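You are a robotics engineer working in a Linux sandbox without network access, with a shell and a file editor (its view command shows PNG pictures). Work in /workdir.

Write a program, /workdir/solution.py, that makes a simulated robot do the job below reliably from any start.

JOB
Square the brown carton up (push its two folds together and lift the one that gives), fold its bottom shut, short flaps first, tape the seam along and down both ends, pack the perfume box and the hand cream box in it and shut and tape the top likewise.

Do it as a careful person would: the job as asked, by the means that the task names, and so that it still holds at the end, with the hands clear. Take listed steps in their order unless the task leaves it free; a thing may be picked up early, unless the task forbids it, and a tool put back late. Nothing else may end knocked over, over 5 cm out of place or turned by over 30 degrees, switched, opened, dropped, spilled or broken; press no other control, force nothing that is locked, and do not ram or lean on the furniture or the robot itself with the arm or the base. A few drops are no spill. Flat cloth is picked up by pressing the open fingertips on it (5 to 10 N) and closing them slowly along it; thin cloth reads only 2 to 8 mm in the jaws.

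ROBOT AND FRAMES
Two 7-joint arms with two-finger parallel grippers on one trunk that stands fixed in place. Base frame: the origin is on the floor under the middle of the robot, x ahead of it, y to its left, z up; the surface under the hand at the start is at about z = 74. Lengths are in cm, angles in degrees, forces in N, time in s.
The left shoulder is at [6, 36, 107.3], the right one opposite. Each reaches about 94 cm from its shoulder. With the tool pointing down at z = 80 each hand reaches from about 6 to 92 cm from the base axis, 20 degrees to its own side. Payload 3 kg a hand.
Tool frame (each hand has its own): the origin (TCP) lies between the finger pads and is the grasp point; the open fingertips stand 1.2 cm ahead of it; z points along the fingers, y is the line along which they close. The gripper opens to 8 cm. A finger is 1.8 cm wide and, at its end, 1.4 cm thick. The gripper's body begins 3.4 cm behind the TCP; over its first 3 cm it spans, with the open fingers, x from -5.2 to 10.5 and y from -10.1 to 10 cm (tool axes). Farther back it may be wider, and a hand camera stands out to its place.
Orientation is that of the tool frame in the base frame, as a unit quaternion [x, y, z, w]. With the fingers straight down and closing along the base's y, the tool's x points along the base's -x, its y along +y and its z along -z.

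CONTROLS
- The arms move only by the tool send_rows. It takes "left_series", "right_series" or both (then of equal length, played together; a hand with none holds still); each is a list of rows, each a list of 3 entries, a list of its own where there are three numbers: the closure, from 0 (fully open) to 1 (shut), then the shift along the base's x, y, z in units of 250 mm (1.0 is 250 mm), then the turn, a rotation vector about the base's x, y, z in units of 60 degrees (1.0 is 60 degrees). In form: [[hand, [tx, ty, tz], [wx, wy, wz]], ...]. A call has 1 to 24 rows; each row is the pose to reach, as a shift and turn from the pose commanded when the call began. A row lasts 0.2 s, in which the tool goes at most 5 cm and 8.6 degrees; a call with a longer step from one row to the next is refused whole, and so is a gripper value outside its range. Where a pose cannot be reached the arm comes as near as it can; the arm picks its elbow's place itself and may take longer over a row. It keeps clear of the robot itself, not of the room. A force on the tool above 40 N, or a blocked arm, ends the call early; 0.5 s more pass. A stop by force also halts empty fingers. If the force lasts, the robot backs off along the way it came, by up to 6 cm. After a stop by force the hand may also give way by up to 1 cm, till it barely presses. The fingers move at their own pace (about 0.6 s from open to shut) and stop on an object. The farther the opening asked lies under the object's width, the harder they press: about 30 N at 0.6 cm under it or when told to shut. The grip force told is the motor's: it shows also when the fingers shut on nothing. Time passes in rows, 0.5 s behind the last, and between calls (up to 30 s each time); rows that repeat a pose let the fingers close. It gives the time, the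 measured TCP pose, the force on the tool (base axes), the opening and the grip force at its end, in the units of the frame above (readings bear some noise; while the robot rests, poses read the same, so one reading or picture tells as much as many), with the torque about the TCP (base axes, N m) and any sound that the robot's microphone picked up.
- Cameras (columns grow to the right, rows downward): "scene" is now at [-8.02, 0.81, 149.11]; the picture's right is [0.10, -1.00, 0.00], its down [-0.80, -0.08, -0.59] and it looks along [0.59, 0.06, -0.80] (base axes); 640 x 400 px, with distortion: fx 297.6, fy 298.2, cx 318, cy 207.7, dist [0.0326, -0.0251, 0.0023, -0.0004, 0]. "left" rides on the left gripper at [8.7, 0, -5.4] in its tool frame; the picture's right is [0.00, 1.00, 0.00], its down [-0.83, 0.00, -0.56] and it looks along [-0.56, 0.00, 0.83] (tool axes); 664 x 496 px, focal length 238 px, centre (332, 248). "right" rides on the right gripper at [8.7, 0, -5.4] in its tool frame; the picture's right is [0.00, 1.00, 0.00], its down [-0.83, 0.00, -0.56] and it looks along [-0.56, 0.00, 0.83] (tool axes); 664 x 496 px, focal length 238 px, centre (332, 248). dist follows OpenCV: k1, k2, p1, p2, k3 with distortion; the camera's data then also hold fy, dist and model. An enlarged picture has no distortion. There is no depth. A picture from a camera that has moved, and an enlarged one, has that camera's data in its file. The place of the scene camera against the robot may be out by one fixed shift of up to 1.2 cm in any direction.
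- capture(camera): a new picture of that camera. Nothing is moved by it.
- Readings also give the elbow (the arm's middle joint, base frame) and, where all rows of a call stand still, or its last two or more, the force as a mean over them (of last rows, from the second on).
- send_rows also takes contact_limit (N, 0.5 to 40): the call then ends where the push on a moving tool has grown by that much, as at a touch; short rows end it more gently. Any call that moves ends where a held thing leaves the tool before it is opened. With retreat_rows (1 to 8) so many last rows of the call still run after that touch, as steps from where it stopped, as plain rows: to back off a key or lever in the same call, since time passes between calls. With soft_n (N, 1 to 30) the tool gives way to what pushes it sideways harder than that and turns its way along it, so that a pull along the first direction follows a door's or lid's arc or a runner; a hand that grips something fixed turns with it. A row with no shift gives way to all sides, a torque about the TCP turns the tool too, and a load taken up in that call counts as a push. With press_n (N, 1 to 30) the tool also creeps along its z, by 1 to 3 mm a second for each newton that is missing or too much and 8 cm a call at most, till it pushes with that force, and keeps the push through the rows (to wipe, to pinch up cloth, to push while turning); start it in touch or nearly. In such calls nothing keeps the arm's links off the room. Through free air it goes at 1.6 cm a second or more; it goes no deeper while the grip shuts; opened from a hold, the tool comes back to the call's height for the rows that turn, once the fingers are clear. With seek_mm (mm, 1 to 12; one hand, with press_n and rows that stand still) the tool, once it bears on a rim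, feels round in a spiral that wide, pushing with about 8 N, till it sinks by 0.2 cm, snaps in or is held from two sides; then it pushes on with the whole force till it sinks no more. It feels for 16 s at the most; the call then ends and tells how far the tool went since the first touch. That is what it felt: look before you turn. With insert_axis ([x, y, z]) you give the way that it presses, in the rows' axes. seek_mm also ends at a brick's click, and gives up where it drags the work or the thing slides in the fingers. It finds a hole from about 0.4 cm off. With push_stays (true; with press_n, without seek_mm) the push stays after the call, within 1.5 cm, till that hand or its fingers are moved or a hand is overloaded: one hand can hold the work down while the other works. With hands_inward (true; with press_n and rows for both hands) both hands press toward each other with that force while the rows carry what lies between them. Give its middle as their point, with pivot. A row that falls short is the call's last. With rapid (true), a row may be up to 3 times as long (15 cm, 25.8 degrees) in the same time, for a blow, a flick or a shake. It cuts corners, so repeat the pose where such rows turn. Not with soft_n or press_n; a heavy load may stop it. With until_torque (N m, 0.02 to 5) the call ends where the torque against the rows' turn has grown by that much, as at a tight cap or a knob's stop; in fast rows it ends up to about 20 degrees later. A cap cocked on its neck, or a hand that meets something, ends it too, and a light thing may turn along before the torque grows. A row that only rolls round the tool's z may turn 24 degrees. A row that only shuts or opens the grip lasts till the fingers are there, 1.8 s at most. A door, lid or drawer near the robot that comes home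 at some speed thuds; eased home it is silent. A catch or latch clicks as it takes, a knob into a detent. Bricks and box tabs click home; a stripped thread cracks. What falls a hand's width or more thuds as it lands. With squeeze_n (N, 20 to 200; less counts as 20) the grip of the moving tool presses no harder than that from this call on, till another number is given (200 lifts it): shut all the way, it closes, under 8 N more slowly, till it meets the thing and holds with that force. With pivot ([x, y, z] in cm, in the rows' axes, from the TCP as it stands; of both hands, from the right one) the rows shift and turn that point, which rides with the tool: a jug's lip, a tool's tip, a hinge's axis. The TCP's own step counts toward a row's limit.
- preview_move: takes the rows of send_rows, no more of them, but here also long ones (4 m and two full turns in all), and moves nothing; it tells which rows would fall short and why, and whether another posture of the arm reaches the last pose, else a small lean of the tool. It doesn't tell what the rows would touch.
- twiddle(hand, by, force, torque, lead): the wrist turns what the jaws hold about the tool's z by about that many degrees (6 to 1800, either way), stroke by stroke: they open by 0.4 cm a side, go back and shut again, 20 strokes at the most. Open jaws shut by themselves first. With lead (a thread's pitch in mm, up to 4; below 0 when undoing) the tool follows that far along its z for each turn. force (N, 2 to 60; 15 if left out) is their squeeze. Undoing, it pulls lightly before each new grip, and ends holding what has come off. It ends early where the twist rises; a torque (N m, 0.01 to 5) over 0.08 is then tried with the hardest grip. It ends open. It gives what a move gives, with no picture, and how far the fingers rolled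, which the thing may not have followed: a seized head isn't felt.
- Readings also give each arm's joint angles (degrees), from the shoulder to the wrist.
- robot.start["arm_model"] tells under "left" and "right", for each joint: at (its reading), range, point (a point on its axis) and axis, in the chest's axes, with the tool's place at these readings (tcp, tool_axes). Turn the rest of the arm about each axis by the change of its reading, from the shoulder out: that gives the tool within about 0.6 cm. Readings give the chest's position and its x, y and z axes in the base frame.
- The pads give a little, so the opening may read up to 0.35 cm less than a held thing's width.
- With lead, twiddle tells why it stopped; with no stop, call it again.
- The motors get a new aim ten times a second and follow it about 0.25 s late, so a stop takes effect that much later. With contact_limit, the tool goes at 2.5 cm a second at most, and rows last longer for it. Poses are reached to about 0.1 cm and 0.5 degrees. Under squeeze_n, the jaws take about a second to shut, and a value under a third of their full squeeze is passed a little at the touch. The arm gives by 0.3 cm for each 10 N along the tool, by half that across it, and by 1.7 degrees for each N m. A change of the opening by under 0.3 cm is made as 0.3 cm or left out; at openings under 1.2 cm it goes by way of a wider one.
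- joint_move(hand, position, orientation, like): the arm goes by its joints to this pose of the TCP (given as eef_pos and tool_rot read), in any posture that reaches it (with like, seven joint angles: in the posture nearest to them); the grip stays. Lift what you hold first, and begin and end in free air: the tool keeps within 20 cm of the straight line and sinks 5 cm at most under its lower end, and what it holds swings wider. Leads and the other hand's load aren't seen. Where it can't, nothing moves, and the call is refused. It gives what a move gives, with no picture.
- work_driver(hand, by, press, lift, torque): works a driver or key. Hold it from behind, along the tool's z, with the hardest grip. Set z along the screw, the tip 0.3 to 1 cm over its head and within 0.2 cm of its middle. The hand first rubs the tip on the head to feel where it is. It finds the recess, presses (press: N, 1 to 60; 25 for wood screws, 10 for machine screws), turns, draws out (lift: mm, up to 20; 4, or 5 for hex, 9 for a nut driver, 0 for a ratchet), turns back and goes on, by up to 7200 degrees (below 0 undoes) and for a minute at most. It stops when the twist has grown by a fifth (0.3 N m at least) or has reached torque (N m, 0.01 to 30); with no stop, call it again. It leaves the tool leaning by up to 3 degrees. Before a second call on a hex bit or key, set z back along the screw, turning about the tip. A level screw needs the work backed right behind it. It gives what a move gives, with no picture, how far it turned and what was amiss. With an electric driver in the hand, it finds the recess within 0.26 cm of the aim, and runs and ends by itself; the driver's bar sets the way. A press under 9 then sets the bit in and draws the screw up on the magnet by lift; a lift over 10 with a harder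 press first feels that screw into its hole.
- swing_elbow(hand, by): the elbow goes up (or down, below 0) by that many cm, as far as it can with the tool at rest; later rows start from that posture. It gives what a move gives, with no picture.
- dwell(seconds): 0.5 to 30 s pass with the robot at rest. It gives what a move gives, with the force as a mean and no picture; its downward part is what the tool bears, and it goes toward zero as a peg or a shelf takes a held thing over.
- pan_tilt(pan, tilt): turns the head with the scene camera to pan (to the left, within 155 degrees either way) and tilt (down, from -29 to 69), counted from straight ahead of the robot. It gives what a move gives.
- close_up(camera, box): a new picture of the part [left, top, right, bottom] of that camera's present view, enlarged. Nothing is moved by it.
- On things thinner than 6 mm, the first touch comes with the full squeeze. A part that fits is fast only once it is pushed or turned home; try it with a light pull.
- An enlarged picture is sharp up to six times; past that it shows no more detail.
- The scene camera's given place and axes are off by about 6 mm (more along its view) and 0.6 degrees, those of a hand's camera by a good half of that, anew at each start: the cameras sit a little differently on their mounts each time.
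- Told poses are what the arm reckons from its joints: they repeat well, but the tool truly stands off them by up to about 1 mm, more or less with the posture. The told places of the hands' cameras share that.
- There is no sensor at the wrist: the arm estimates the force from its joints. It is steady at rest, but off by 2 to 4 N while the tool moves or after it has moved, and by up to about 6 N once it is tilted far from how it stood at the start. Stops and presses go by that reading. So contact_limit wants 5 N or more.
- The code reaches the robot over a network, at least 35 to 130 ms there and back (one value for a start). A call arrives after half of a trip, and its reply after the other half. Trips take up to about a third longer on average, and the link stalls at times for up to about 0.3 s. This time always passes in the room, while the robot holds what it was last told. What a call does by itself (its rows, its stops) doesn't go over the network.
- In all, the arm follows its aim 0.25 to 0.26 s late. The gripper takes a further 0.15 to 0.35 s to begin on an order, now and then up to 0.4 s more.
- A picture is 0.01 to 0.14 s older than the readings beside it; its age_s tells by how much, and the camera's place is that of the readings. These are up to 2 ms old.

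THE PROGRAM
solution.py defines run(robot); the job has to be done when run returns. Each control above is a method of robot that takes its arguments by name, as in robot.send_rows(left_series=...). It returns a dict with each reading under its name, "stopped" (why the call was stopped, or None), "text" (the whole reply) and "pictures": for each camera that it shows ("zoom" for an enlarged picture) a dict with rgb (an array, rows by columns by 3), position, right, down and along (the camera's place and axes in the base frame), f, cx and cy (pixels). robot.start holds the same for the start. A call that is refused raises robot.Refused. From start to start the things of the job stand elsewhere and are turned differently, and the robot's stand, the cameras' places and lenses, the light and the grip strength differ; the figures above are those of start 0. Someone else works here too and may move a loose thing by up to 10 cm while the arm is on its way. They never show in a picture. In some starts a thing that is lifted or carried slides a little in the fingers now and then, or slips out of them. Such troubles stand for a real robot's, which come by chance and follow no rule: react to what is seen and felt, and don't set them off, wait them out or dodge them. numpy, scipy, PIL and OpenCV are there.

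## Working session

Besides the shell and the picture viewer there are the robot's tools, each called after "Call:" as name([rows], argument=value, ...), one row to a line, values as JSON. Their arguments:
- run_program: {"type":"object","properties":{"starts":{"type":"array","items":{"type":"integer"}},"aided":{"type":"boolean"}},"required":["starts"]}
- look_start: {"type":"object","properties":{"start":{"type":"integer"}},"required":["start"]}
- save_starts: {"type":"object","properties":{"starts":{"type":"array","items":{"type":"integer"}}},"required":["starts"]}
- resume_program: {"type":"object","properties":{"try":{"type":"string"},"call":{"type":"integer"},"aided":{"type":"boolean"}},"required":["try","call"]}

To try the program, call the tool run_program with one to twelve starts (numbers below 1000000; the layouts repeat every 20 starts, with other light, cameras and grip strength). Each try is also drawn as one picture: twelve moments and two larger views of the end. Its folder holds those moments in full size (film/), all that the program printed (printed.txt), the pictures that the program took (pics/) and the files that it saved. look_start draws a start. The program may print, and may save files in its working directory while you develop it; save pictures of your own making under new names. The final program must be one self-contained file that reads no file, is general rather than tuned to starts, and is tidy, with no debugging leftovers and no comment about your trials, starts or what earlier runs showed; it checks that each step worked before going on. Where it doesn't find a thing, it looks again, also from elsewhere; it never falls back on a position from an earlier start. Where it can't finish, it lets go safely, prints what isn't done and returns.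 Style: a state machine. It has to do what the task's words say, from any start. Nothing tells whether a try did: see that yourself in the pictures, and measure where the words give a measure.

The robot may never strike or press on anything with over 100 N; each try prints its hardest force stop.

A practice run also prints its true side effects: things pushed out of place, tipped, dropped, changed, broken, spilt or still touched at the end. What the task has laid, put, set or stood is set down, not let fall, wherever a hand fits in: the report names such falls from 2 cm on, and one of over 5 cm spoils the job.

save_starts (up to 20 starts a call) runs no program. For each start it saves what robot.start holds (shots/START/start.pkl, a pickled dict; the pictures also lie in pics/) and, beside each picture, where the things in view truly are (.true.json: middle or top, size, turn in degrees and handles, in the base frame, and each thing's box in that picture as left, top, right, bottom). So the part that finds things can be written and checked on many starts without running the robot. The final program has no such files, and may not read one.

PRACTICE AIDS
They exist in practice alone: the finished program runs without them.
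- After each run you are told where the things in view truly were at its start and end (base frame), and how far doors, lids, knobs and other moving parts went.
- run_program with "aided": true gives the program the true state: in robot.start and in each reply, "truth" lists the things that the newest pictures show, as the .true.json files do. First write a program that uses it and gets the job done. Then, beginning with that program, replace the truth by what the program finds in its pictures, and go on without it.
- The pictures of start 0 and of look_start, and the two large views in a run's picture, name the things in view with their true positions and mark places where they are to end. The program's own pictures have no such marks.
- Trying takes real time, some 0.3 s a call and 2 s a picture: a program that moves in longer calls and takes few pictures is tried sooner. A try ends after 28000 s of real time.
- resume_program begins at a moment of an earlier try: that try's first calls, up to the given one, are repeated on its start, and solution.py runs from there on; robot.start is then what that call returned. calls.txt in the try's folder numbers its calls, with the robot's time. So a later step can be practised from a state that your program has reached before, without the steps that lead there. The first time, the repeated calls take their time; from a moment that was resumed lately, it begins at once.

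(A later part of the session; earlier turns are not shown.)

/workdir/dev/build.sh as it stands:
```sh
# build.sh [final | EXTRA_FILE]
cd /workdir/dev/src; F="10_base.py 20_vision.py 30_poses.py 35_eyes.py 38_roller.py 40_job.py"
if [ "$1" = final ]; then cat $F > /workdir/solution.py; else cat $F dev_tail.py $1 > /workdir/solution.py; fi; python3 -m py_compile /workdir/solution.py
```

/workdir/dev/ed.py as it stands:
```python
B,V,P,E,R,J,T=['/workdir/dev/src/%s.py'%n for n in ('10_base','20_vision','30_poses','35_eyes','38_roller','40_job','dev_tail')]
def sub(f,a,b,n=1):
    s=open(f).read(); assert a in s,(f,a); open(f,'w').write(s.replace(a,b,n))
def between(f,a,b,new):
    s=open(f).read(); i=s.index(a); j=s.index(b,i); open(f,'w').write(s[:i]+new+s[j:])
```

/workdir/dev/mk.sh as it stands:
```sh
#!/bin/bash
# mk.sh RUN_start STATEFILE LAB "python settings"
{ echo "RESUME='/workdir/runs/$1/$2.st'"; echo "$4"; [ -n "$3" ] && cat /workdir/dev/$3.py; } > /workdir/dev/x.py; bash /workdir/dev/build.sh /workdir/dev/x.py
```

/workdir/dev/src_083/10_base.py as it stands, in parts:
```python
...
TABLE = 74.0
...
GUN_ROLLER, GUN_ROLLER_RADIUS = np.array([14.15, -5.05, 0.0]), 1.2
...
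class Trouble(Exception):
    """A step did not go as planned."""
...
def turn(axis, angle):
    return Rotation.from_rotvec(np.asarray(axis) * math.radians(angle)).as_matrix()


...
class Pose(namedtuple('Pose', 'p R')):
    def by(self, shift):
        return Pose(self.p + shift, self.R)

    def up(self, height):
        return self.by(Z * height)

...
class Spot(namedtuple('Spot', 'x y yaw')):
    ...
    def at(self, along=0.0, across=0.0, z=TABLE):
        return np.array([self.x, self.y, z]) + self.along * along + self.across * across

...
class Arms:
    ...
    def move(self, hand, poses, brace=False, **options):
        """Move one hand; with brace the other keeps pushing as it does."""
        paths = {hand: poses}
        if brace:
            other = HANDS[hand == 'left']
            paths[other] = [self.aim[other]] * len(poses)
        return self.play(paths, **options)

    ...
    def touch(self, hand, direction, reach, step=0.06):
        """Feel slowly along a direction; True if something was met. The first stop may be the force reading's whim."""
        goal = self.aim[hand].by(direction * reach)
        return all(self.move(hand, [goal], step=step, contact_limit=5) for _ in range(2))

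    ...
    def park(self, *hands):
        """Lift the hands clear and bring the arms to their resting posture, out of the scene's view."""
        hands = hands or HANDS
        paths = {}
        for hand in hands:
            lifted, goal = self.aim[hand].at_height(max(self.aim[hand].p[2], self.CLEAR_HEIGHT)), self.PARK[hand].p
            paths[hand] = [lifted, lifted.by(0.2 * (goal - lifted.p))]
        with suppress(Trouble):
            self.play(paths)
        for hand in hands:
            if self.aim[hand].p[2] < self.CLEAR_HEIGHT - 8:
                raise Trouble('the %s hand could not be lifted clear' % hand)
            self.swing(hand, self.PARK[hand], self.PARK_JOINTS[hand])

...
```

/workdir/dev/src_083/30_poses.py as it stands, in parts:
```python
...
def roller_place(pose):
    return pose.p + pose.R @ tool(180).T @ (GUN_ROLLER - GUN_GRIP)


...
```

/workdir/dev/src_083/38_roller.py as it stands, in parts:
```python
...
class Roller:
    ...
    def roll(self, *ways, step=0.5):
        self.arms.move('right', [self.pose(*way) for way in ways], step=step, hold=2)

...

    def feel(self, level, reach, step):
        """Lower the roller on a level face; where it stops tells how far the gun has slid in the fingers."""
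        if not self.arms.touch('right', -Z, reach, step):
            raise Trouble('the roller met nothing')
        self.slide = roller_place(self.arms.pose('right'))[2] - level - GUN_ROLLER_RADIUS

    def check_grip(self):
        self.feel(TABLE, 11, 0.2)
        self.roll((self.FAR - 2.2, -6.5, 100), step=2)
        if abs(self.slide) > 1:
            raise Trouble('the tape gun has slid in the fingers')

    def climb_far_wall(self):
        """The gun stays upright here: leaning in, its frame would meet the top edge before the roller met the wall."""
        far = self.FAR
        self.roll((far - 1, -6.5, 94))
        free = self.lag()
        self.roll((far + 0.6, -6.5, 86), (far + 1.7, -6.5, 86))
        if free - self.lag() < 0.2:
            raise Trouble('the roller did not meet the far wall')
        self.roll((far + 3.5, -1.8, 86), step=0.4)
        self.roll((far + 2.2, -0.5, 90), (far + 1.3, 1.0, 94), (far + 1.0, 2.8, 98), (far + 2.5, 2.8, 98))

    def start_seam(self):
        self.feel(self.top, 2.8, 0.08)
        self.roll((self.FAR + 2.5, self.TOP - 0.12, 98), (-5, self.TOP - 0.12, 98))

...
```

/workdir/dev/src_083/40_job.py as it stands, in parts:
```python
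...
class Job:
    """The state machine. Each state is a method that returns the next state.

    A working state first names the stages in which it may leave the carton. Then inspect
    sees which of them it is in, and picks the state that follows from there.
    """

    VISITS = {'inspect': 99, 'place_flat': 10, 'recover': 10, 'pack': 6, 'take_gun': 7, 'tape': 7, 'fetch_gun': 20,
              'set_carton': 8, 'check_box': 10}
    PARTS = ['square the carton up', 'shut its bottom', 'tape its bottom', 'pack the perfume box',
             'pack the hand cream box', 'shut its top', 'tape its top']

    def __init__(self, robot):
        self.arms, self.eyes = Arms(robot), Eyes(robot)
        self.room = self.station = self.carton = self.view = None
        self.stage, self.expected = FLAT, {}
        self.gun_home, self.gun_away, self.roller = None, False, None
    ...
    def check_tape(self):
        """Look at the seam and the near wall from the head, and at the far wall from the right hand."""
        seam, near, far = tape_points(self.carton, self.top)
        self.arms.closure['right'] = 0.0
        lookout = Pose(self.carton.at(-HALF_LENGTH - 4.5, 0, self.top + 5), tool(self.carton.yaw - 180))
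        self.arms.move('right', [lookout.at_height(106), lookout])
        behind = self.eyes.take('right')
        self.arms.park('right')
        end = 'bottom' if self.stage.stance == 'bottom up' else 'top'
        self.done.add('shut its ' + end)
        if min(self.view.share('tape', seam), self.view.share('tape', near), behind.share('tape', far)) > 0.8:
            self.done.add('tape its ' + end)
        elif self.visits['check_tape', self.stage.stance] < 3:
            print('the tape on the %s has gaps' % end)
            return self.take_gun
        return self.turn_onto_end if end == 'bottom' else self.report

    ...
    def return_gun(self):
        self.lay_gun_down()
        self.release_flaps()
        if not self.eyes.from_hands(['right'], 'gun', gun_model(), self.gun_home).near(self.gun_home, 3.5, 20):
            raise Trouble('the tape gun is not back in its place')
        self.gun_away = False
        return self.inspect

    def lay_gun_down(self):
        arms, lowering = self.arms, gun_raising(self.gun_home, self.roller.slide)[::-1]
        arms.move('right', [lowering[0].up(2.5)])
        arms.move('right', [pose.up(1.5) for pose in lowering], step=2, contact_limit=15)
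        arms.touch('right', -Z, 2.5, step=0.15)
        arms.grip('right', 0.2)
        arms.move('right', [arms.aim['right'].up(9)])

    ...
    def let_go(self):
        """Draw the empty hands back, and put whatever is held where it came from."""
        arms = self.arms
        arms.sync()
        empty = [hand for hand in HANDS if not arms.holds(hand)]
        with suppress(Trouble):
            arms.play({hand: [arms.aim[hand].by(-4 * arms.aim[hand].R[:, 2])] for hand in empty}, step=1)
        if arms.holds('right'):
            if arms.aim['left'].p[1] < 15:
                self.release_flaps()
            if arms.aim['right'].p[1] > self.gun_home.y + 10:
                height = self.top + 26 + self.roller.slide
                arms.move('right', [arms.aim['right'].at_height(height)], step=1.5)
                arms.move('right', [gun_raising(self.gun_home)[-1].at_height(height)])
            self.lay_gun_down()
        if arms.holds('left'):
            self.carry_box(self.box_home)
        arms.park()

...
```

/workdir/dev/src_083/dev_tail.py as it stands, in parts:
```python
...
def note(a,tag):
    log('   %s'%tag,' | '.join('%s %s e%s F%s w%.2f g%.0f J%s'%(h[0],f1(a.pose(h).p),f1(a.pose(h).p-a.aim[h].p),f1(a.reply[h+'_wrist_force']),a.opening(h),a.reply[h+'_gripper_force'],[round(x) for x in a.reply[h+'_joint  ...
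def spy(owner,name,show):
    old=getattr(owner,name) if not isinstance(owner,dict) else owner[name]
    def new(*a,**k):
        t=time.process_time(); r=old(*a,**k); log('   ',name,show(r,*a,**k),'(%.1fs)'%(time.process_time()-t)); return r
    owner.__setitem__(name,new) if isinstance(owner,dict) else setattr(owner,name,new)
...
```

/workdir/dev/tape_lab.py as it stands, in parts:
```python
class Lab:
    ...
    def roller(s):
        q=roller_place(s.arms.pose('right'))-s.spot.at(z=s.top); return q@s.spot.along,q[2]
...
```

Call:
run_program(starts=[12,19,15], aided=true)

```text
start 12: the program ran to its end; ended at 644 s after 280 calls; force stops 0; side effects: none; picture: runs/084_start12/film.png
truly, at the start (base frame, cm): brown carton middle [63.9, -15.5, 74.2], turned -69.0 degrees; perfume box middle [58.6, 21.3, 76.4], turned 164.0 degrees; brown carton inside top [59.9, -17.0, 81.8], turned -69.0 degrees; hand cream box middle [55.8, 9.6, 76.2], turned 169.0 degrees; wooden tray middle [57.2, 15.5, 74.6], turned -103.0 degrees; brown carton front bottom flap middle [55.8, -18.5, 74.2], turned to 0.0 degrees (shut 90.0, open 0.0); brown carton left bottom flap middle [54.9, -15.1, 74.8], turned to 0.0 degrees (shut 90.0, open 0.0); brown carton back bottom flap middle [61.1, -32.6, 75.1], turned to 0.0 degrees (shut 90.0, open 0.0); brown carton left wall middle [62.6, -12.2, 74.8], turned to 2.0 degrees (shut 90.0, open 0.0); brown carton back wall middle [69.2, -29.5, 75.1], turned to 178.0 degrees (shut 90.0, open 0.0); brown carton left top flap middle [70.4, -9.3, 74.8], turned to 0.0 degrees (shut 90.0, open 0.0); brown carton front top flap middle [72.0, -12.5, 74.2], turned to 0.0 degrees (shut 90.0, open 0.0); brown carton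 back top flap middle [77.2, -26.5, 75.1], turned to 0.0 degrees (shut 90.0, open 0.0); red tape gun middle [58.6, -55.5, 76.9], turned 8.0 degrees
truly, at the end (base frame, cm): brown carton middle [61.8, -5.5, 85.4], turned -75.0 degrees; perfume box middle [58.6, 21.3, 76.4], turned 164.0 degrees; hand cream box middle [55.8, 9.6, 76.2], turned 169.0 degrees; brown carton right top flap middle [55.9, -15.5, 96.5], turned to 0.0 degrees (shut 90.0, open 0.0); brown carton back top flap middle [57.3, -22.5, 85.3], turned to 0.8 degrees (shut 90.0, open 0.0); red tape gun middle [57.0, -56.3, 76.9], turned 8.0 degrees; brown carton right wall middle [63.9, -13.4, 96.5], turned to 87.6 degrees (shut 90.0, open 0.0); wooden tray middle [57.2, 15.5, 74.6], turned -103.0 degrees; brown carton back wall middle [65.7, -20.4, 85.3], turned to 92.4 degrees (shut 90.0, open 0.0); brown carton front top flap middle [53.5, -7.8, 85.4], turned to 1.1 degrees (shut 90.0, open 0.0); brown carton right bottom flap middle [68.0, -12.3, 92.7], turned to 91.6 degrees (shut 90.0, open 0.0)
truly, parts that move: brown carton front bottom flap turns from 90 (shut) to 0 (open) degrees: 0 at the start, 0 to 90.5 on the way, 52.6 at the end; brown carton left bottom flap turns from 90 (shut) to 0 (open) degrees: 0 at the start, 0 to 156.3 on the way, 91.3 at the end; brown carton back bottom flap turns from 90 (shut) to 0 (open) degrees: 0 at the start, 0 to 90.5 on the way, 52.5 at the end; brown carton left wall turns from 90 (shut) to 0 (open) degrees: 2 at the start, 2 to 134.1 on the way, 87.6 at the end; brown carton back wall turns from 90 (shut) to 0 (open) degrees: 178 at the start, 45.9 to 178 on the way, 92.4 at the end; brown carton left top flap turns from 90 (shut) to 0 (open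) degrees: 0 at the start, 0 to 0.7 on the way, 0.7 at the end; brown carton front top flap turns from 90 (shut) to 0 (open) degrees: 0 at the start, 0 to 1.9 on the way, 1.1 at the end; brown carton back top flap turns from 90 (shut) to 0 (open) degrees: 0 at the start, 0 to 1.7 on the way, 0.8 at the end
tape: the tape gun has slid in the fingers
the tape on the bottom has gaps
tape: the tape gun has slid in the fingers
the tape on the bottom has gaps
tape: the tape gun has slid in the fingers
Not done: tape its bottom, pack the perfume box, pack the hand cream box, shut its top, tape its top

start 19: the program ran to its end; ended at 284 s after 143 calls; force stops 0; side effects: none; picture: runs/084_start19/film.png
truly, at the start (base frame, cm): brown carton middle [52.6, -14.5, 74.2], turned -71.0 degrees; perfume box middle [53.5, 26.1, 76.4], turned -136.0 degrees; brown carton inside top [48.6, -15.8, 81.8], turned -71.0 degrees; hand cream box middle [62.2, 17.8, 76.2], turned -131.0 degrees; brown carton left wall middle [51.5, -11.1, 74.8], turned to 2.0 degrees (shut 90.0, open 0.0); brown carton left bottom flap middle [43.7, -13.8, 74.8], turned to 0.0 degrees (shut 90.0, open 0.0); brown carton front bottom flap middle [44.4, -17.3, 74.2], turned to 0.0 degrees (shut 90.0, open 0.0); wooden tray middle [57.8, 21.9, 74.6], turned -43.0 degrees; brown carton back wall middle [57.5, -28.6, 75.1], turned to 178.0 degrees (shut 90.0, open 0.0); brown carton back bottom flap middle [49.3, -31.5, 75.1], turned to 0.0 degrees (shut 90.0, open 0.0); brown carton left top flap middle [59.3, -8.5, 74.8], turned to 0.0 degrees (shut 90.0, open 0.0); brown carton front top flap middle [60.8, -11.6, 74.2], turned to 0.0 degrees (shut 90.0, open 0.0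); brown carton back top flap middle [65.7, -25.8, 75.1], turned to 0.0 degrees (shut 90.0, open 0.0)
truly, at the end (base frame, cm): brown carton middle [52.1, -6.1, 86.4], turned -159.0 degrees; perfume box middle [53.5, 26.1, 76.4], turned -136.0 degrees; brown carton inside top [54.9, -13.3, 90.6], turned -159.0 degrees; hand cream box middle [62.2, 17.8, 76.2], turned -131.0 degrees; red tape gun middle [45.7, -50.5, 76.9], turned 82.0 degrees; brown carton back wall middle [58.3, -20.2, 86.4], turned to 87.7 degrees (shut 90.0, open 0.0); brown carton right wall middle [44.8, -17.3, 86.4], turned to 92.3 degrees (shut 90.0, open 0.0); brown carton right bottom flap middle [48.3, -15.7, 90.6], turned to 93.5 degrees (shut 90.0, open 0.0); brown carton right top flap middle [44.8, -17.3, 78.2], turned to -0.0 degrees (shut 90.0, open 0.0); brown carton back top flap middle [58.3, -20.2, 77.8], turned to 0.2 degrees (shut 90.0, open 0.0); brown carton back bottom flap middle [57.2, -17.3, 93.5], turned to 53.3 degrees (shut 90.0, open 0.0); wooden tray middle [57.8, 21.9, 74.6], turned -43.0 degrees; brown carton front bottom flap middle [53.2, -9.0, 93.5], turned to 53.3 degrees (shut 90.0, open 0.0); brown carton left bottom flap middle [62.1, -10.6, 90.6], turned to 93.0 degrees (shut 90.0, open 0.0)
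truly, parts that move: brown carton left wall turns from 90 (shut) to 0 (open) degrees: 2 at the start, 2 to 135 on the way, 92.3 at the end; brown carton left bottom flap turns from 90 (shut) to 0 (open) degrees: 0 at the start, 0 to 155.3 on the way, 93 at the end; brown carton front bottom flap turns from 90 (shut) to 0 (open) degrees: 0 at the start, 0 to 90.4 on the way, 53.3 at the end; brown carton back wall turns from 90 (shut) to 0 (open) degrees: 178 at the start, 45 to 178 on the way, 87.7 at the end; brown carton back bottom flap turns from 90 (shut) to 0 (open) degrees: 0 at the start, 0 to 90.4 on the way, 53.3 at the end; brown carton left top flap turns from 90 (shut) to 0 (open) degrees: 0 at the start, 0 to 0 on the way, 0 at the end; brown carton front top flap turns from 90 (shut) to 0 (open) degrees: 0 at the start, 0 to 1.7 on the way, 1.7 at the end; brown carton back top flap turns from 90 (shut) to 0 (open) degrees: 0 at the start, 0 to 1.4 on the way, 0.2 at the end
tape: the tape gun has slid in the fingers
recover: the right hand did not reach its pose
recover: the right hand did not reach its pose
recover: the right hand could not be lifted clear
recover: the right hand could not be lifted clear
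recover: the right hand could not be lifted clear
recover: the right hand could not be lifted clear
recover: the right hand could not be lifted clear
recover: the right hand could not be lifted clear
recover: the right hand could not be lifted clear
recover: the right hand could not be lifted clear
Not done: shut its bottom, tape its bottom, pack the perfume box, pack the hand cream box, shut its top, tape its top, put the tape gun back

start 15: the program ran to its end; ended at 309 s after 153 calls; force stops 0; side effects: none; picture: runs/084_start15/film.png
truly, at the start (base frame, cm): brown carton middle [49.0, 0.1, 74.2], turned 3.0 degrees; perfume box middle [65.0, 25.0, 76.4], turned 89.0 degrees; brown carton inside top [49.2, -4.1, 81.8], turned 3.0 degrees; hand cream box middle [53.0, 24.7, 76.2], turned 93.0 degrees; brown carton front bottom flap middle [49.4, -8.6, 74.2], turned to 0.0 degrees (shut 90.0, open 0.0); brown carton left bottom flap middle [45.9, -8.3, 74.8], turned to 0.0 degrees (shut 90.0, open 0.0); brown carton back bottom flap middle [64.4, -7.9, 75.1], turned to 0.0 degrees (shut 90.0, open 0.0); brown carton left wall middle [45.5, -0.1, 74.8], turned to 2.0 degrees (shut 90.0, open 0.0); brown carton back wall middle [64.0, 0.8, 75.1], turned to 178.0 degrees (shut 90.0, open 0.0); brown carton front top flap middle [48.6, 8.7, 74.2], turned to 0.0 degrees (shut 90.0, open 0.0); brown carton left top flap middle [45.1, 8.1, 74.8], turned to 0.0 degrees (shut 90.0, open 0.0); brown carton back top flap middle [63.6, 9.4, 75.1], turned to 0.0 degrees (shut 90.0, open 0.0); wooden tray middle [59.0, 24.8, 74.6], turned -179.0 degrees; carton leaflet middle [85.7, -20.1, 87.3], turned -97.0 degrees; red tape gun middle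 [44.9, -42.4, 76.9], turned -11.0 degrees
truly, at the end (base frame, cm): brown carton middle [51.9, -2.2, 86.4], turned -158.0 degrees; perfume box middle [65.0, 25.0, 76.4], turned 89.0 degrees; brown carton inside top [54.8, -9.3, 90.6], turned -158.0 degrees; hand cream box middle [53.0, 24.7, 76.2], turned 93.0 degrees; red tape gun middle [35.1, -36.6, 76.9], turned -127.0 degrees; brown carton right wall middle [44.7, -13.5, 86.4], turned to 92.1 degrees (shut 90.0, open 0.0); brown carton right bottom flap middle [48.2, -11.9, 90.6], turned to 93.4 degrees (shut 90.0, open 0.0); brown carton front bottom flap middle [53.1, -5.1, 93.5], turned to 53.3 degrees (shut 90.0, open 0.0); brown carton right top flap middle [44.7, -13.5, 78.2], turned to -0.0 degrees (shut 90.0, open 0.0); brown carton back wall middle [58.3, -16.2, 86.4], turned to 87.9 degrees (shut 90.0, open 0.0); brown carton back bottom flap middle [57.1, -13.4, 93.5], turned to 53.2 degrees (shut 90.0, open 0.0); wooden tray middle [59.0, 24.8, 74.6], turned -179.0 degrees; brown carton back top flap middle [58.2, -16.2, 77.8], turned to 0.4 degrees (shut 90.0, open 0.0); brown carton left bottom flap middle [62.0, -6.6, 90.6], turned to 93.3 degrees (shut 90.0, open 0.0); brown carton front top flap middle [51.9, -2.3, 77.8], turned to 1.4 degrees (shut 90.0, open 0.0); brown carton left wall middle [65.4, -5.0, 86.4], turned to 92.1 degrees (shut 90.0, open 0.0)
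truly, parts that move: brown carton front bottom flap turns from 90 (shut) to 0 (open) degrees: 0 at the start, 0 to 90.4 on the way, 53.3 at the end; brown carton left bottom flap turns from 90 (shut) to 0 (open) degrees: 0 at the start, 0 to 155.7 on the way, 93.3 at the end; brown carton back bottom flap turns from 90 (shut) to 0 (open) degrees: 0 at the start, 0 to 90.4 on the way, 53.2 at the end; brown carton left wall turns from 90 (shut) to 0 (open) degrees: 2 at the start, 2 to 135 on the way, 92.1 at the end; brown carton back wall turns from 90 (shut) to 0 (open) degrees: 178 at the start, 45 to 178 on the way, 87.9 at the end; brown carton front top flap turns from 90 (shut) to 0 (open) degrees: 0 at the start, 0 to 1.4 on the way, 1.4 at the end; brown carton left top flap turns from 90 (shut) to 0 (open) degrees: 0 at the start, 0 to 0.4 on the way, 0.3 at the end; brown carton back top flap turns from 90 (shut) to 0 (open) degrees: 0 at the start, 0 to 1.6 on the way, 0.4 at the end
tape: the tape gun has slid in the fingers
recover: the right hand did not reach its pose
recover: the right hand did not reach its pose
recover: the right hand could not be lifted clear
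recover: the right hand could not be lifted clear
recover: the right hand could not be lifted clear
recover: the right hand could not be lifted clear
recover: the right hand could not be lifted clear
recover: the right hand could not be lifted clear
recover: the right hand could not be lifted clear
recover: the right hand could not be lifted clear
Not done: shut its bottom, tape its bottom, pack the perfume box, pack the hand cream box, shut its top, tape its top, put the tape gun back
```

```bash
cd /workdir; for s in 12 19 15; do echo == $s; grep -n -A16 -m1 " tape elbows" runs/084_start$s/log.txt | cut -c1-330 | grep -v "^[0-9]*-left_\|^[0-9]*-right_\|time:"; done
```

```text
== 12
36:STATE #93 t=202 tape elbows 31 -53
37-    touch True right z 94.95 w2.21 (0.0s)
38-    roll [-14.8 -6.5 100.0] lag -0.10 dz -0.04 F[1.9 2.7 -6.0] w2.21 g20 slide 1.48 0 (0.0s)
39-   TROUBLE l [48.4 -18.2 92.7] e[0.0 0.0 0.0] F[-0.4 -0.4 17.1] w7.85 g0 J[15,40,47,98,-49,55,82] | r [68.7 -8.7 104.5] e[-0.1 -0.0 -0.0] F[1.9 2.7 -6.0] w2.21 g20 J[-8,48,20,78,68,99,47]
52-STATE #101 t=227 recover elbows 31 -37
== 19
33:STATE #92 t=195 tape elbows 31 -51
34-    touch True right z 95.03 w2.21 (0.0s)
35-    roll [-14.8 -6.5 100.0] lag -0.15 dz -0.03 F[1.1 0.1 -4.3] w2.21 g39 slide 1.56 0 (0.0s)
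36-   TROUBLE l [48.5 -16.2 92.8] e[0.0 0.0 0.0] F[-2.6 -0.3 17.3] w7.90 g0 J[12,38,47,102,-48,52,81] | r [68.9 -6.8 104.6] e[-0.0 -0.1 -0.0] F[1.1 0.1 -4.3] w2.21 g39 J[-10,49,24,77,66,96,48]
49-STATE #100 t=220 recover elbows 31 -38
== 15
36:STATE #102 t=216 tape elbows 31 -45
37-    touch True right z 95.06 w2.20 (0.0s)
38-    roll [-14.8 -6.5 100.0] lag -0.18 dz -0.03 F[3.1 1.3 -3.4] w2.20 g31 slide 1.59 0 (0.0s)
39-   TROUBLE l [48.7 -12.3 92.7] e[0.0 0.0 0.0] F[-1.9 -0.9 18.6] w7.91 g0 J[6,33,48,109,-46,48,80] | r [69.0 -2.8 104.7] e[-0.0 -0.0 -0.0] F[3.1 1.3 -3.4] w2.20 g31 J[-7,51,27,75,65,92,50]
52-STATE #110 t=240 recover elbows 31 -36
```

View /workdir/runs/084_start15/film.png

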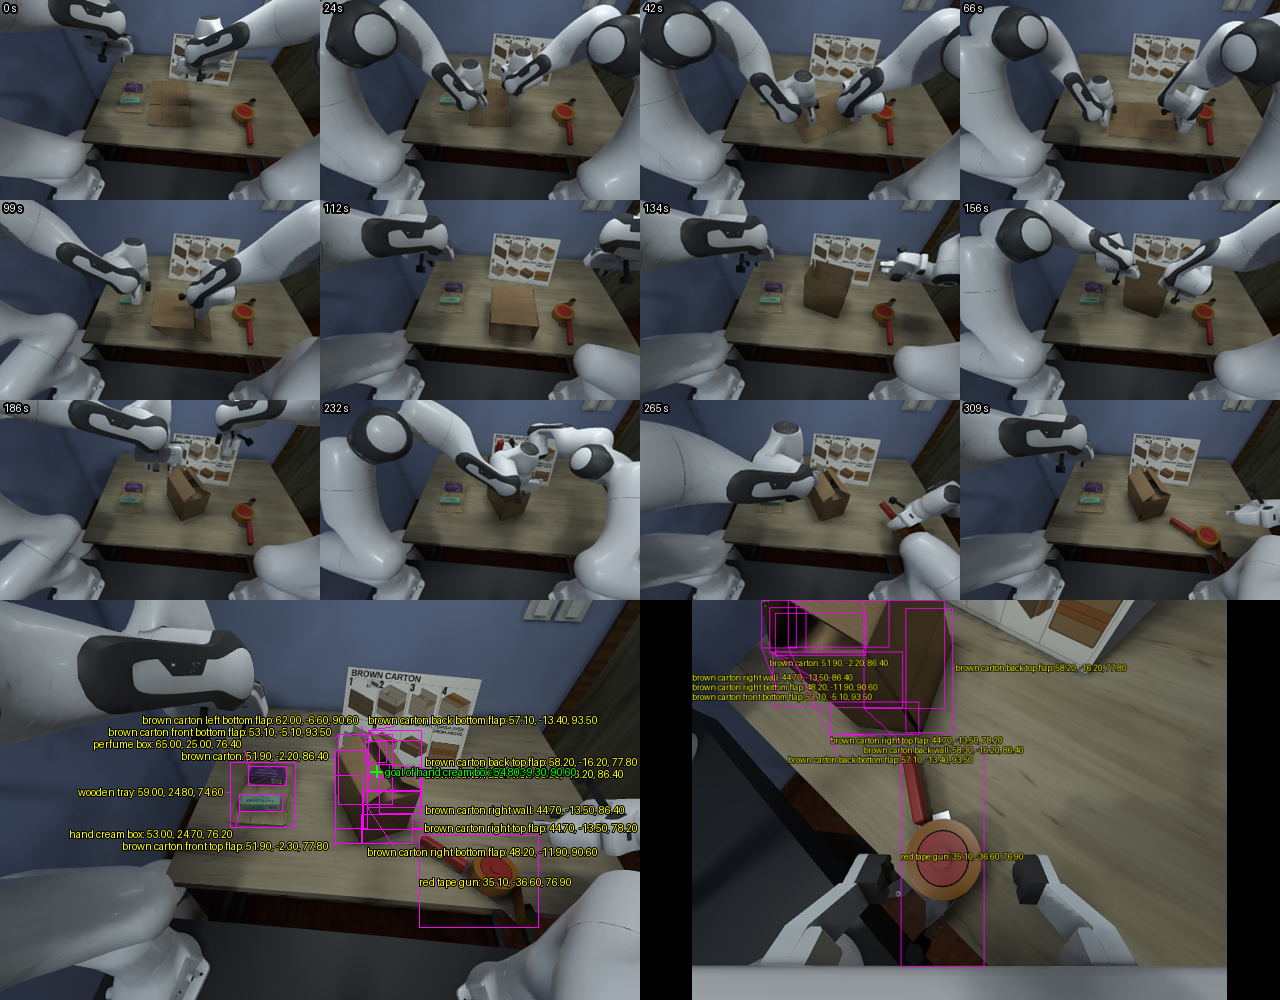

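```bash
cd /workdir; grep -h "slide" runs/081_start*/log.txt | grep "\[-5.0" | sed 's/.*slide//' | tr '\n' ' '; echo; grep -h "touch True right" runs/081_start13/log.txt;  grep -A22 "recover elbows" runs/084_start15/log.txt | grep "STATE\|TROUBLE\|touch\|#" | cut -c1-300 | head -12; sed -n '108,122p' runs/084_start15/calls.txt | cut -c1-200; grep "STATE\|touch\|share" runs/084_start12/log.txt | sed -n '14,60p' | cut -c1-100 | tr '\n' ';'
```

```text
 -0.10 2 (0.0s)  -0.10 2 (0.0s)  0.69 0 (0.0s)  0.00 1 (0.0s)  -0.13 2 (0.0s)  -0.13 1 (0.0s)  0.09 2 (0.0s)  0.11 2 (0.0s)  0.08 2 (0.0s)  -0.01 2 (0.0s)  -0.07 2 (0.0s) 
    touch True right z 110.70 w2.21 (0.0s)
    touch True right z 76.91 w2.21 (0.0s)
    touch True right z 103.36 w2.21 (0.0s)
    touch True right z 76.84 w2.21 (0.0s)
STATE #110 t=240 recover elbows 31 -36
   TROUBLE l [38.6 7.8 103.8] e[0.0 0.0 0.0] F[1.0 -0.4 -1.0] w8.01 g0 J[-1,-30,44,149,18,45,28] | r [38.5 -43.5 84.2] e[0.0 0.0 0.0] F[2.3 0.0 -3.9] w2.20 g31 J[143,-8,-163,148,-164,-9,-29]
STATE #118 t=268 recover elbows 30 -46
STATE #121 t=275 put_down elbows 37 -61
    touch True right z 88.53 w2.20 (0.0s)
   TROUBLE l [28.4 27.8 115.7] e[0.0 0.0 0.0] F[0.5 -0.2 -0.6] w8.01 g0 J[5,-72,11,160,9,80,9] | r [38.5 -43.4 88.5] e[0.0 0.0 -0.0] F[2.3 1.4 0.6] w6.37 g0 J[77,-44,-124,141,-154,-30,-111]
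STATE #124 t=283 recover elbows 37 -62
   TROUBLE l [45.0 26.0 110.0] e[0.0 0.0 0.0] F[-0.2 -0.4 -1.0] w8.01 g0 J[-8,-35,21,148,12,55,4] | r [37.3 -45.0 91.1] e[0.0 -0.0 -0.0] F[1.9 -0.3 -0.9] w6.37 g0 J[68,-44,-115,141,-163,-33,-100]
STATE #127 t=287 recover elbows 37 -62
   TROUBLE l [45.0 26.0 110.0] e[0.0 0.0 0.0] F[0.8 0.9 -1.0] w8.01 g0 J[-8,-35,21,148,12,55,4] | r [37.1 -44.9 92.1] e[0.0 -0.0 -0.0] F[2.5 0.2 0.8] w6.37 g0 J[65,-44,-111,142,-163,-33,-98]
STATE #130 t=289 recover elbows 31 -61
STATE #133 t=292 put_down elbows 31 -61
108 236.9 s send_rows
109 238.0 s send_rows
110 240.0 s send_rows
111 241.4 s send_rows
112 244.1 s send_rows
113 247.4 s send_rows
114 250.4 s send_rows
115 252.1 s send_rows
116 258.2 s send_rows
117 265.2 s send_rows
118 267.9 s send_rows
119 269.2 s send_rows
120 271.2 s send_rows
121 274.6 s send_rows
122 279.4 s send_rows
STATE #93 t=202 tape elbows 31 -53;    touch True right z 94.95 w2.21 (0.0s);STATE #101 t=227 recover elbows 31 -37;    touch True right z 77.29 w2.21 (0.0s);STATE #115 t=263 inspect elbows 31 -53;STATE #119 t=266 fetch_gun elbows 31 -32;STATE #122 t=266 check_tape elbows 0 0;    share 0.00 (0.0s);    share 0.00 (0.0s);    share 0.00 (0.0s);STATE #127 t=291 take_gun elbows 31 -33;STATE #136 t=320 tape elbows 31 -53;    touch True right z 94.95 w2.21 (0.0s);STATE #144 t=344 recover elbows 31 -38;    touch True right z 77.45 w2.21 (0.0s);STATE #158 t=378 inspect elbows 32 -53;STATE #162 t=381 fetch_gun elbows 32 -32;STATE #165 t=381 check_tape elbows 0 0;    share 0.00 (0.0s);    share 0.00 (0.0s);    share 0.00 (0.0s);STATE #170 t=405 take_gun elbows 32 -33;STATE #179 t=432 tape elbows 32 -53;    touch True right z 95.00 w2.21 (0.0s);STATE #187 t=456 recover elbows 32 -38;    touch True right z 77.01 w2.21 (0.0s);STATE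 #201 t=490 inspect elbows 32 -53;STATE #205 t=494 fetch_gun elbows 32 -32;STATE #208 t=494 check_tape elbows 0 0;    share 0.00 (0.0s);    share 0.00 (0.0s);    share 0.00 (0.0s);STATE #213 t=517 turn_onto_end elbows 32 -33;STATE #219 t=532 inspect elbows 33 -42;STATE #225 t=540 turn_onto_bottom elbows 34 -41;STATE #231 t=557 inspect elbows 30 -38;STATE #237 t=564 turn_onto_bottom elbows 33 -39;STATE #243 t=580 inspect elbows 31 -40;STATE #249 t=586 turn_onto_bottom elbows 33 -40;STATE #255 t=603 inspect elbows 31 -40;STATE #261 t=610 turn_onto_bottom elbows 33 -39;STATE #267 t=628 inspect elbows 31 -40;STATE #273 t=636 turn_onto_bottom elbows 33 -40;STATE #273 t=636 give_up elbows 0 0;STATE #280 t=644 report elbows 31 -32;
```

```bash
cd /workdir; cat dev/kin.py | head -60
```

```text
import numpy as np, math
from scipy.spatial.transform import Rotation as Rot
def rodr(a,t):
    K=np.array([[0,-a[2],a[1]],[a[2],0,-a[0]],[-a[1],a[0],0]]); return np.eye(3)+math.sin(t)*K+(1-math.cos(t))*K@K
class Arm:
    def __init__(s,start,h):
        m=start['arm_model'][h]; c=np.array(start['chest position'])
        s.q0=np.array(m['at']); s.lim=np.array(m['range']); s.P=np.array(m['point'])+c
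        s.A=np.array(m['axis']); s.A/=np.linalg.norm(s.A,axis=1)[:,None]
        s.tcp=np.array(m['tcp'])+c; U,_,V=np.linalg.svd(np.array(m['tool_axes']).T); s.R=U@V
    def fk(s,q):
        R=np.eye(3); t=np.zeros(3); P=[];A=[]
        for i in range(7):
            P.append(R@s.P[i]+t); A.append(R@s.A[i]); Q=rodr(s.A[i],math.radians(q[i]-s.q0[i]))
            t=t+R@(s.P[i]-Q@s.P[i]); R=R@Q
        return R@s.tcp+t,R@s.R,np.array(P),np.array(A)
    def ik(s,p,R,q,rest=None,it=40,pull=0.15):
        q=np.array(q,float); mid=s.lim.mean(1); half=(s.lim[:,1]-s.lim[:,0])/2
        for k in range(it):
            x,X,P,A=s.fk(q); e=np.r_[(p-x)/20,Rot.from_matrix(R@X.T).as_rotvec()]
            J=np.vstack([np.cross(A,x-P).T/20,A.T]); Ji=J.T@np.linalg.inv(J@J.T+1e-3*np.eye(6))
            n=(q-mid)/half; g=-n**7*0.6
            if rest is not None: g=g+pull*np.radians(rest-q)*np.array([1,.3,1,0,.3,0,0])
            d=Ji@e+((np.eye(7)-Ji@J)@g if k<it-6 else 0); d*=min(1,0.3/max(1e-9,abs(d).max()))
            q=np.clip(q+np.degrees(d),s.lim[:,0],s.lim[:,1])
        x,X,P,A=s.fk(q)
        return q,np.linalg.norm(p-x)+20*Rot.from_matrix(R@X.T).magnitude(),(np.minimum(q-s.lim[:,0],s.lim[:,1]-q)).min()
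```

```bash
cd /workdir
cat > /tmp/e.py <<'EOF'
exec(open('/workdir/dev/ed.py').read())
between(R,"    def feel(self","    def climb_far_wall",
'''    def feel(self, level, reach, step):
        """Lower the roller toward a level face. If it stops, that tells how far the gun has slid in the fingers."""
        met = self.arms.touch('right', -Z, reach, step)
        if met:
            self.slide = roller_place(self.arms.pose('right'))[2] - level - GUN_ROLLER_RADIUS
        return met

    def check_grip(self):
        """Held as planned, the roller gets to just over the table without meeting it."""
        self.roll((self.FAR - 2, TABLE + 11 - self.top, 94))
        if self.feel(TABLE, 8.6, 0.2):
            raise Trouble('the tape gun has slid in the fingers')

''')
sub(R,"        self.feel(self.top, 2.8, 0.08)\n","        if not self.feel(self.top, 2.8, 0.08):\n            raise Trouble('the roller did not meet the seam')\n")
open(R,'a').write('''
    def withdraw(self):
        """Bring the gun out to the carton's right side from wherever its work was broken off."""
        pose, carton = self.arms.aim['right'], self.carton
        along, across, height = (roller_place(pose) - carton.at(z=self.top)) @ turn(Z, carton.yaw)
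        if across < 12:
            free = pose.by(2 * carton.along + 1.5 * Z) if along > 9 else pose.up(max(0, 4 + self.slide - height))
            self.arms.move('right', [free, free.by((15 - across) * carton.across)], step=1.5)
''')
between(J,"            if arms.aim['right'].p[1] > self.gun_home.y + 10:","            self.lay_gun_down()","            self.roller.withdraw()\n")
sub(J,"elif self.visits['check_tape', self.stage.stance] < 3:","elif self.visits['return_gun', self.stage.stance] < 3:")
sub(J,"'set_carton': 8, 'check_box': 10}","'set_carton': 8, 'check_box': 10, 'check_tape': 7}")
sub(B,"if self.aim[hand].p[2] < self.CLEAR_HEIGHT - 8:","if self.aim[hand].p[2] < TABLE + 13:")
EOF
python3 /tmp/e.py
cat > dev/abort_lab.py <<'EOF'

def prepare(job,state):
    job.VISITS=dict.fromkeys(['inspect','recover','take_gun','tape','fetch_gun','set_carton','put_down','check_tape'],200)
    todo=list(POINTS)
    for name in set(todo):
        def wrap_(name,old):
            def new(s):
                old(s)
                if todo and todo[0]==name: todo.pop(0); note(job.arms,'ABORT '+name); raise Trouble('lab abort after '+name)
            setattr(Roller,name,new)
        wrap_(name,getattr(Roller,name))
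    spy(Roller,'withdraw',lambda r,s:note(s.arms,'OUT')); spy(Job,'lay_gun_down',lambda r,s:note(s.arms,'LAID'))
    def stop(): return None
    job.turn_onto_end=stop
EOF
bash dev/mk.sh 084_start15 S102_tape abort_lab "POINTS=['check_grip','start_seam','finish_seam','descend_near_wall']"
```

```text
(no output)
```

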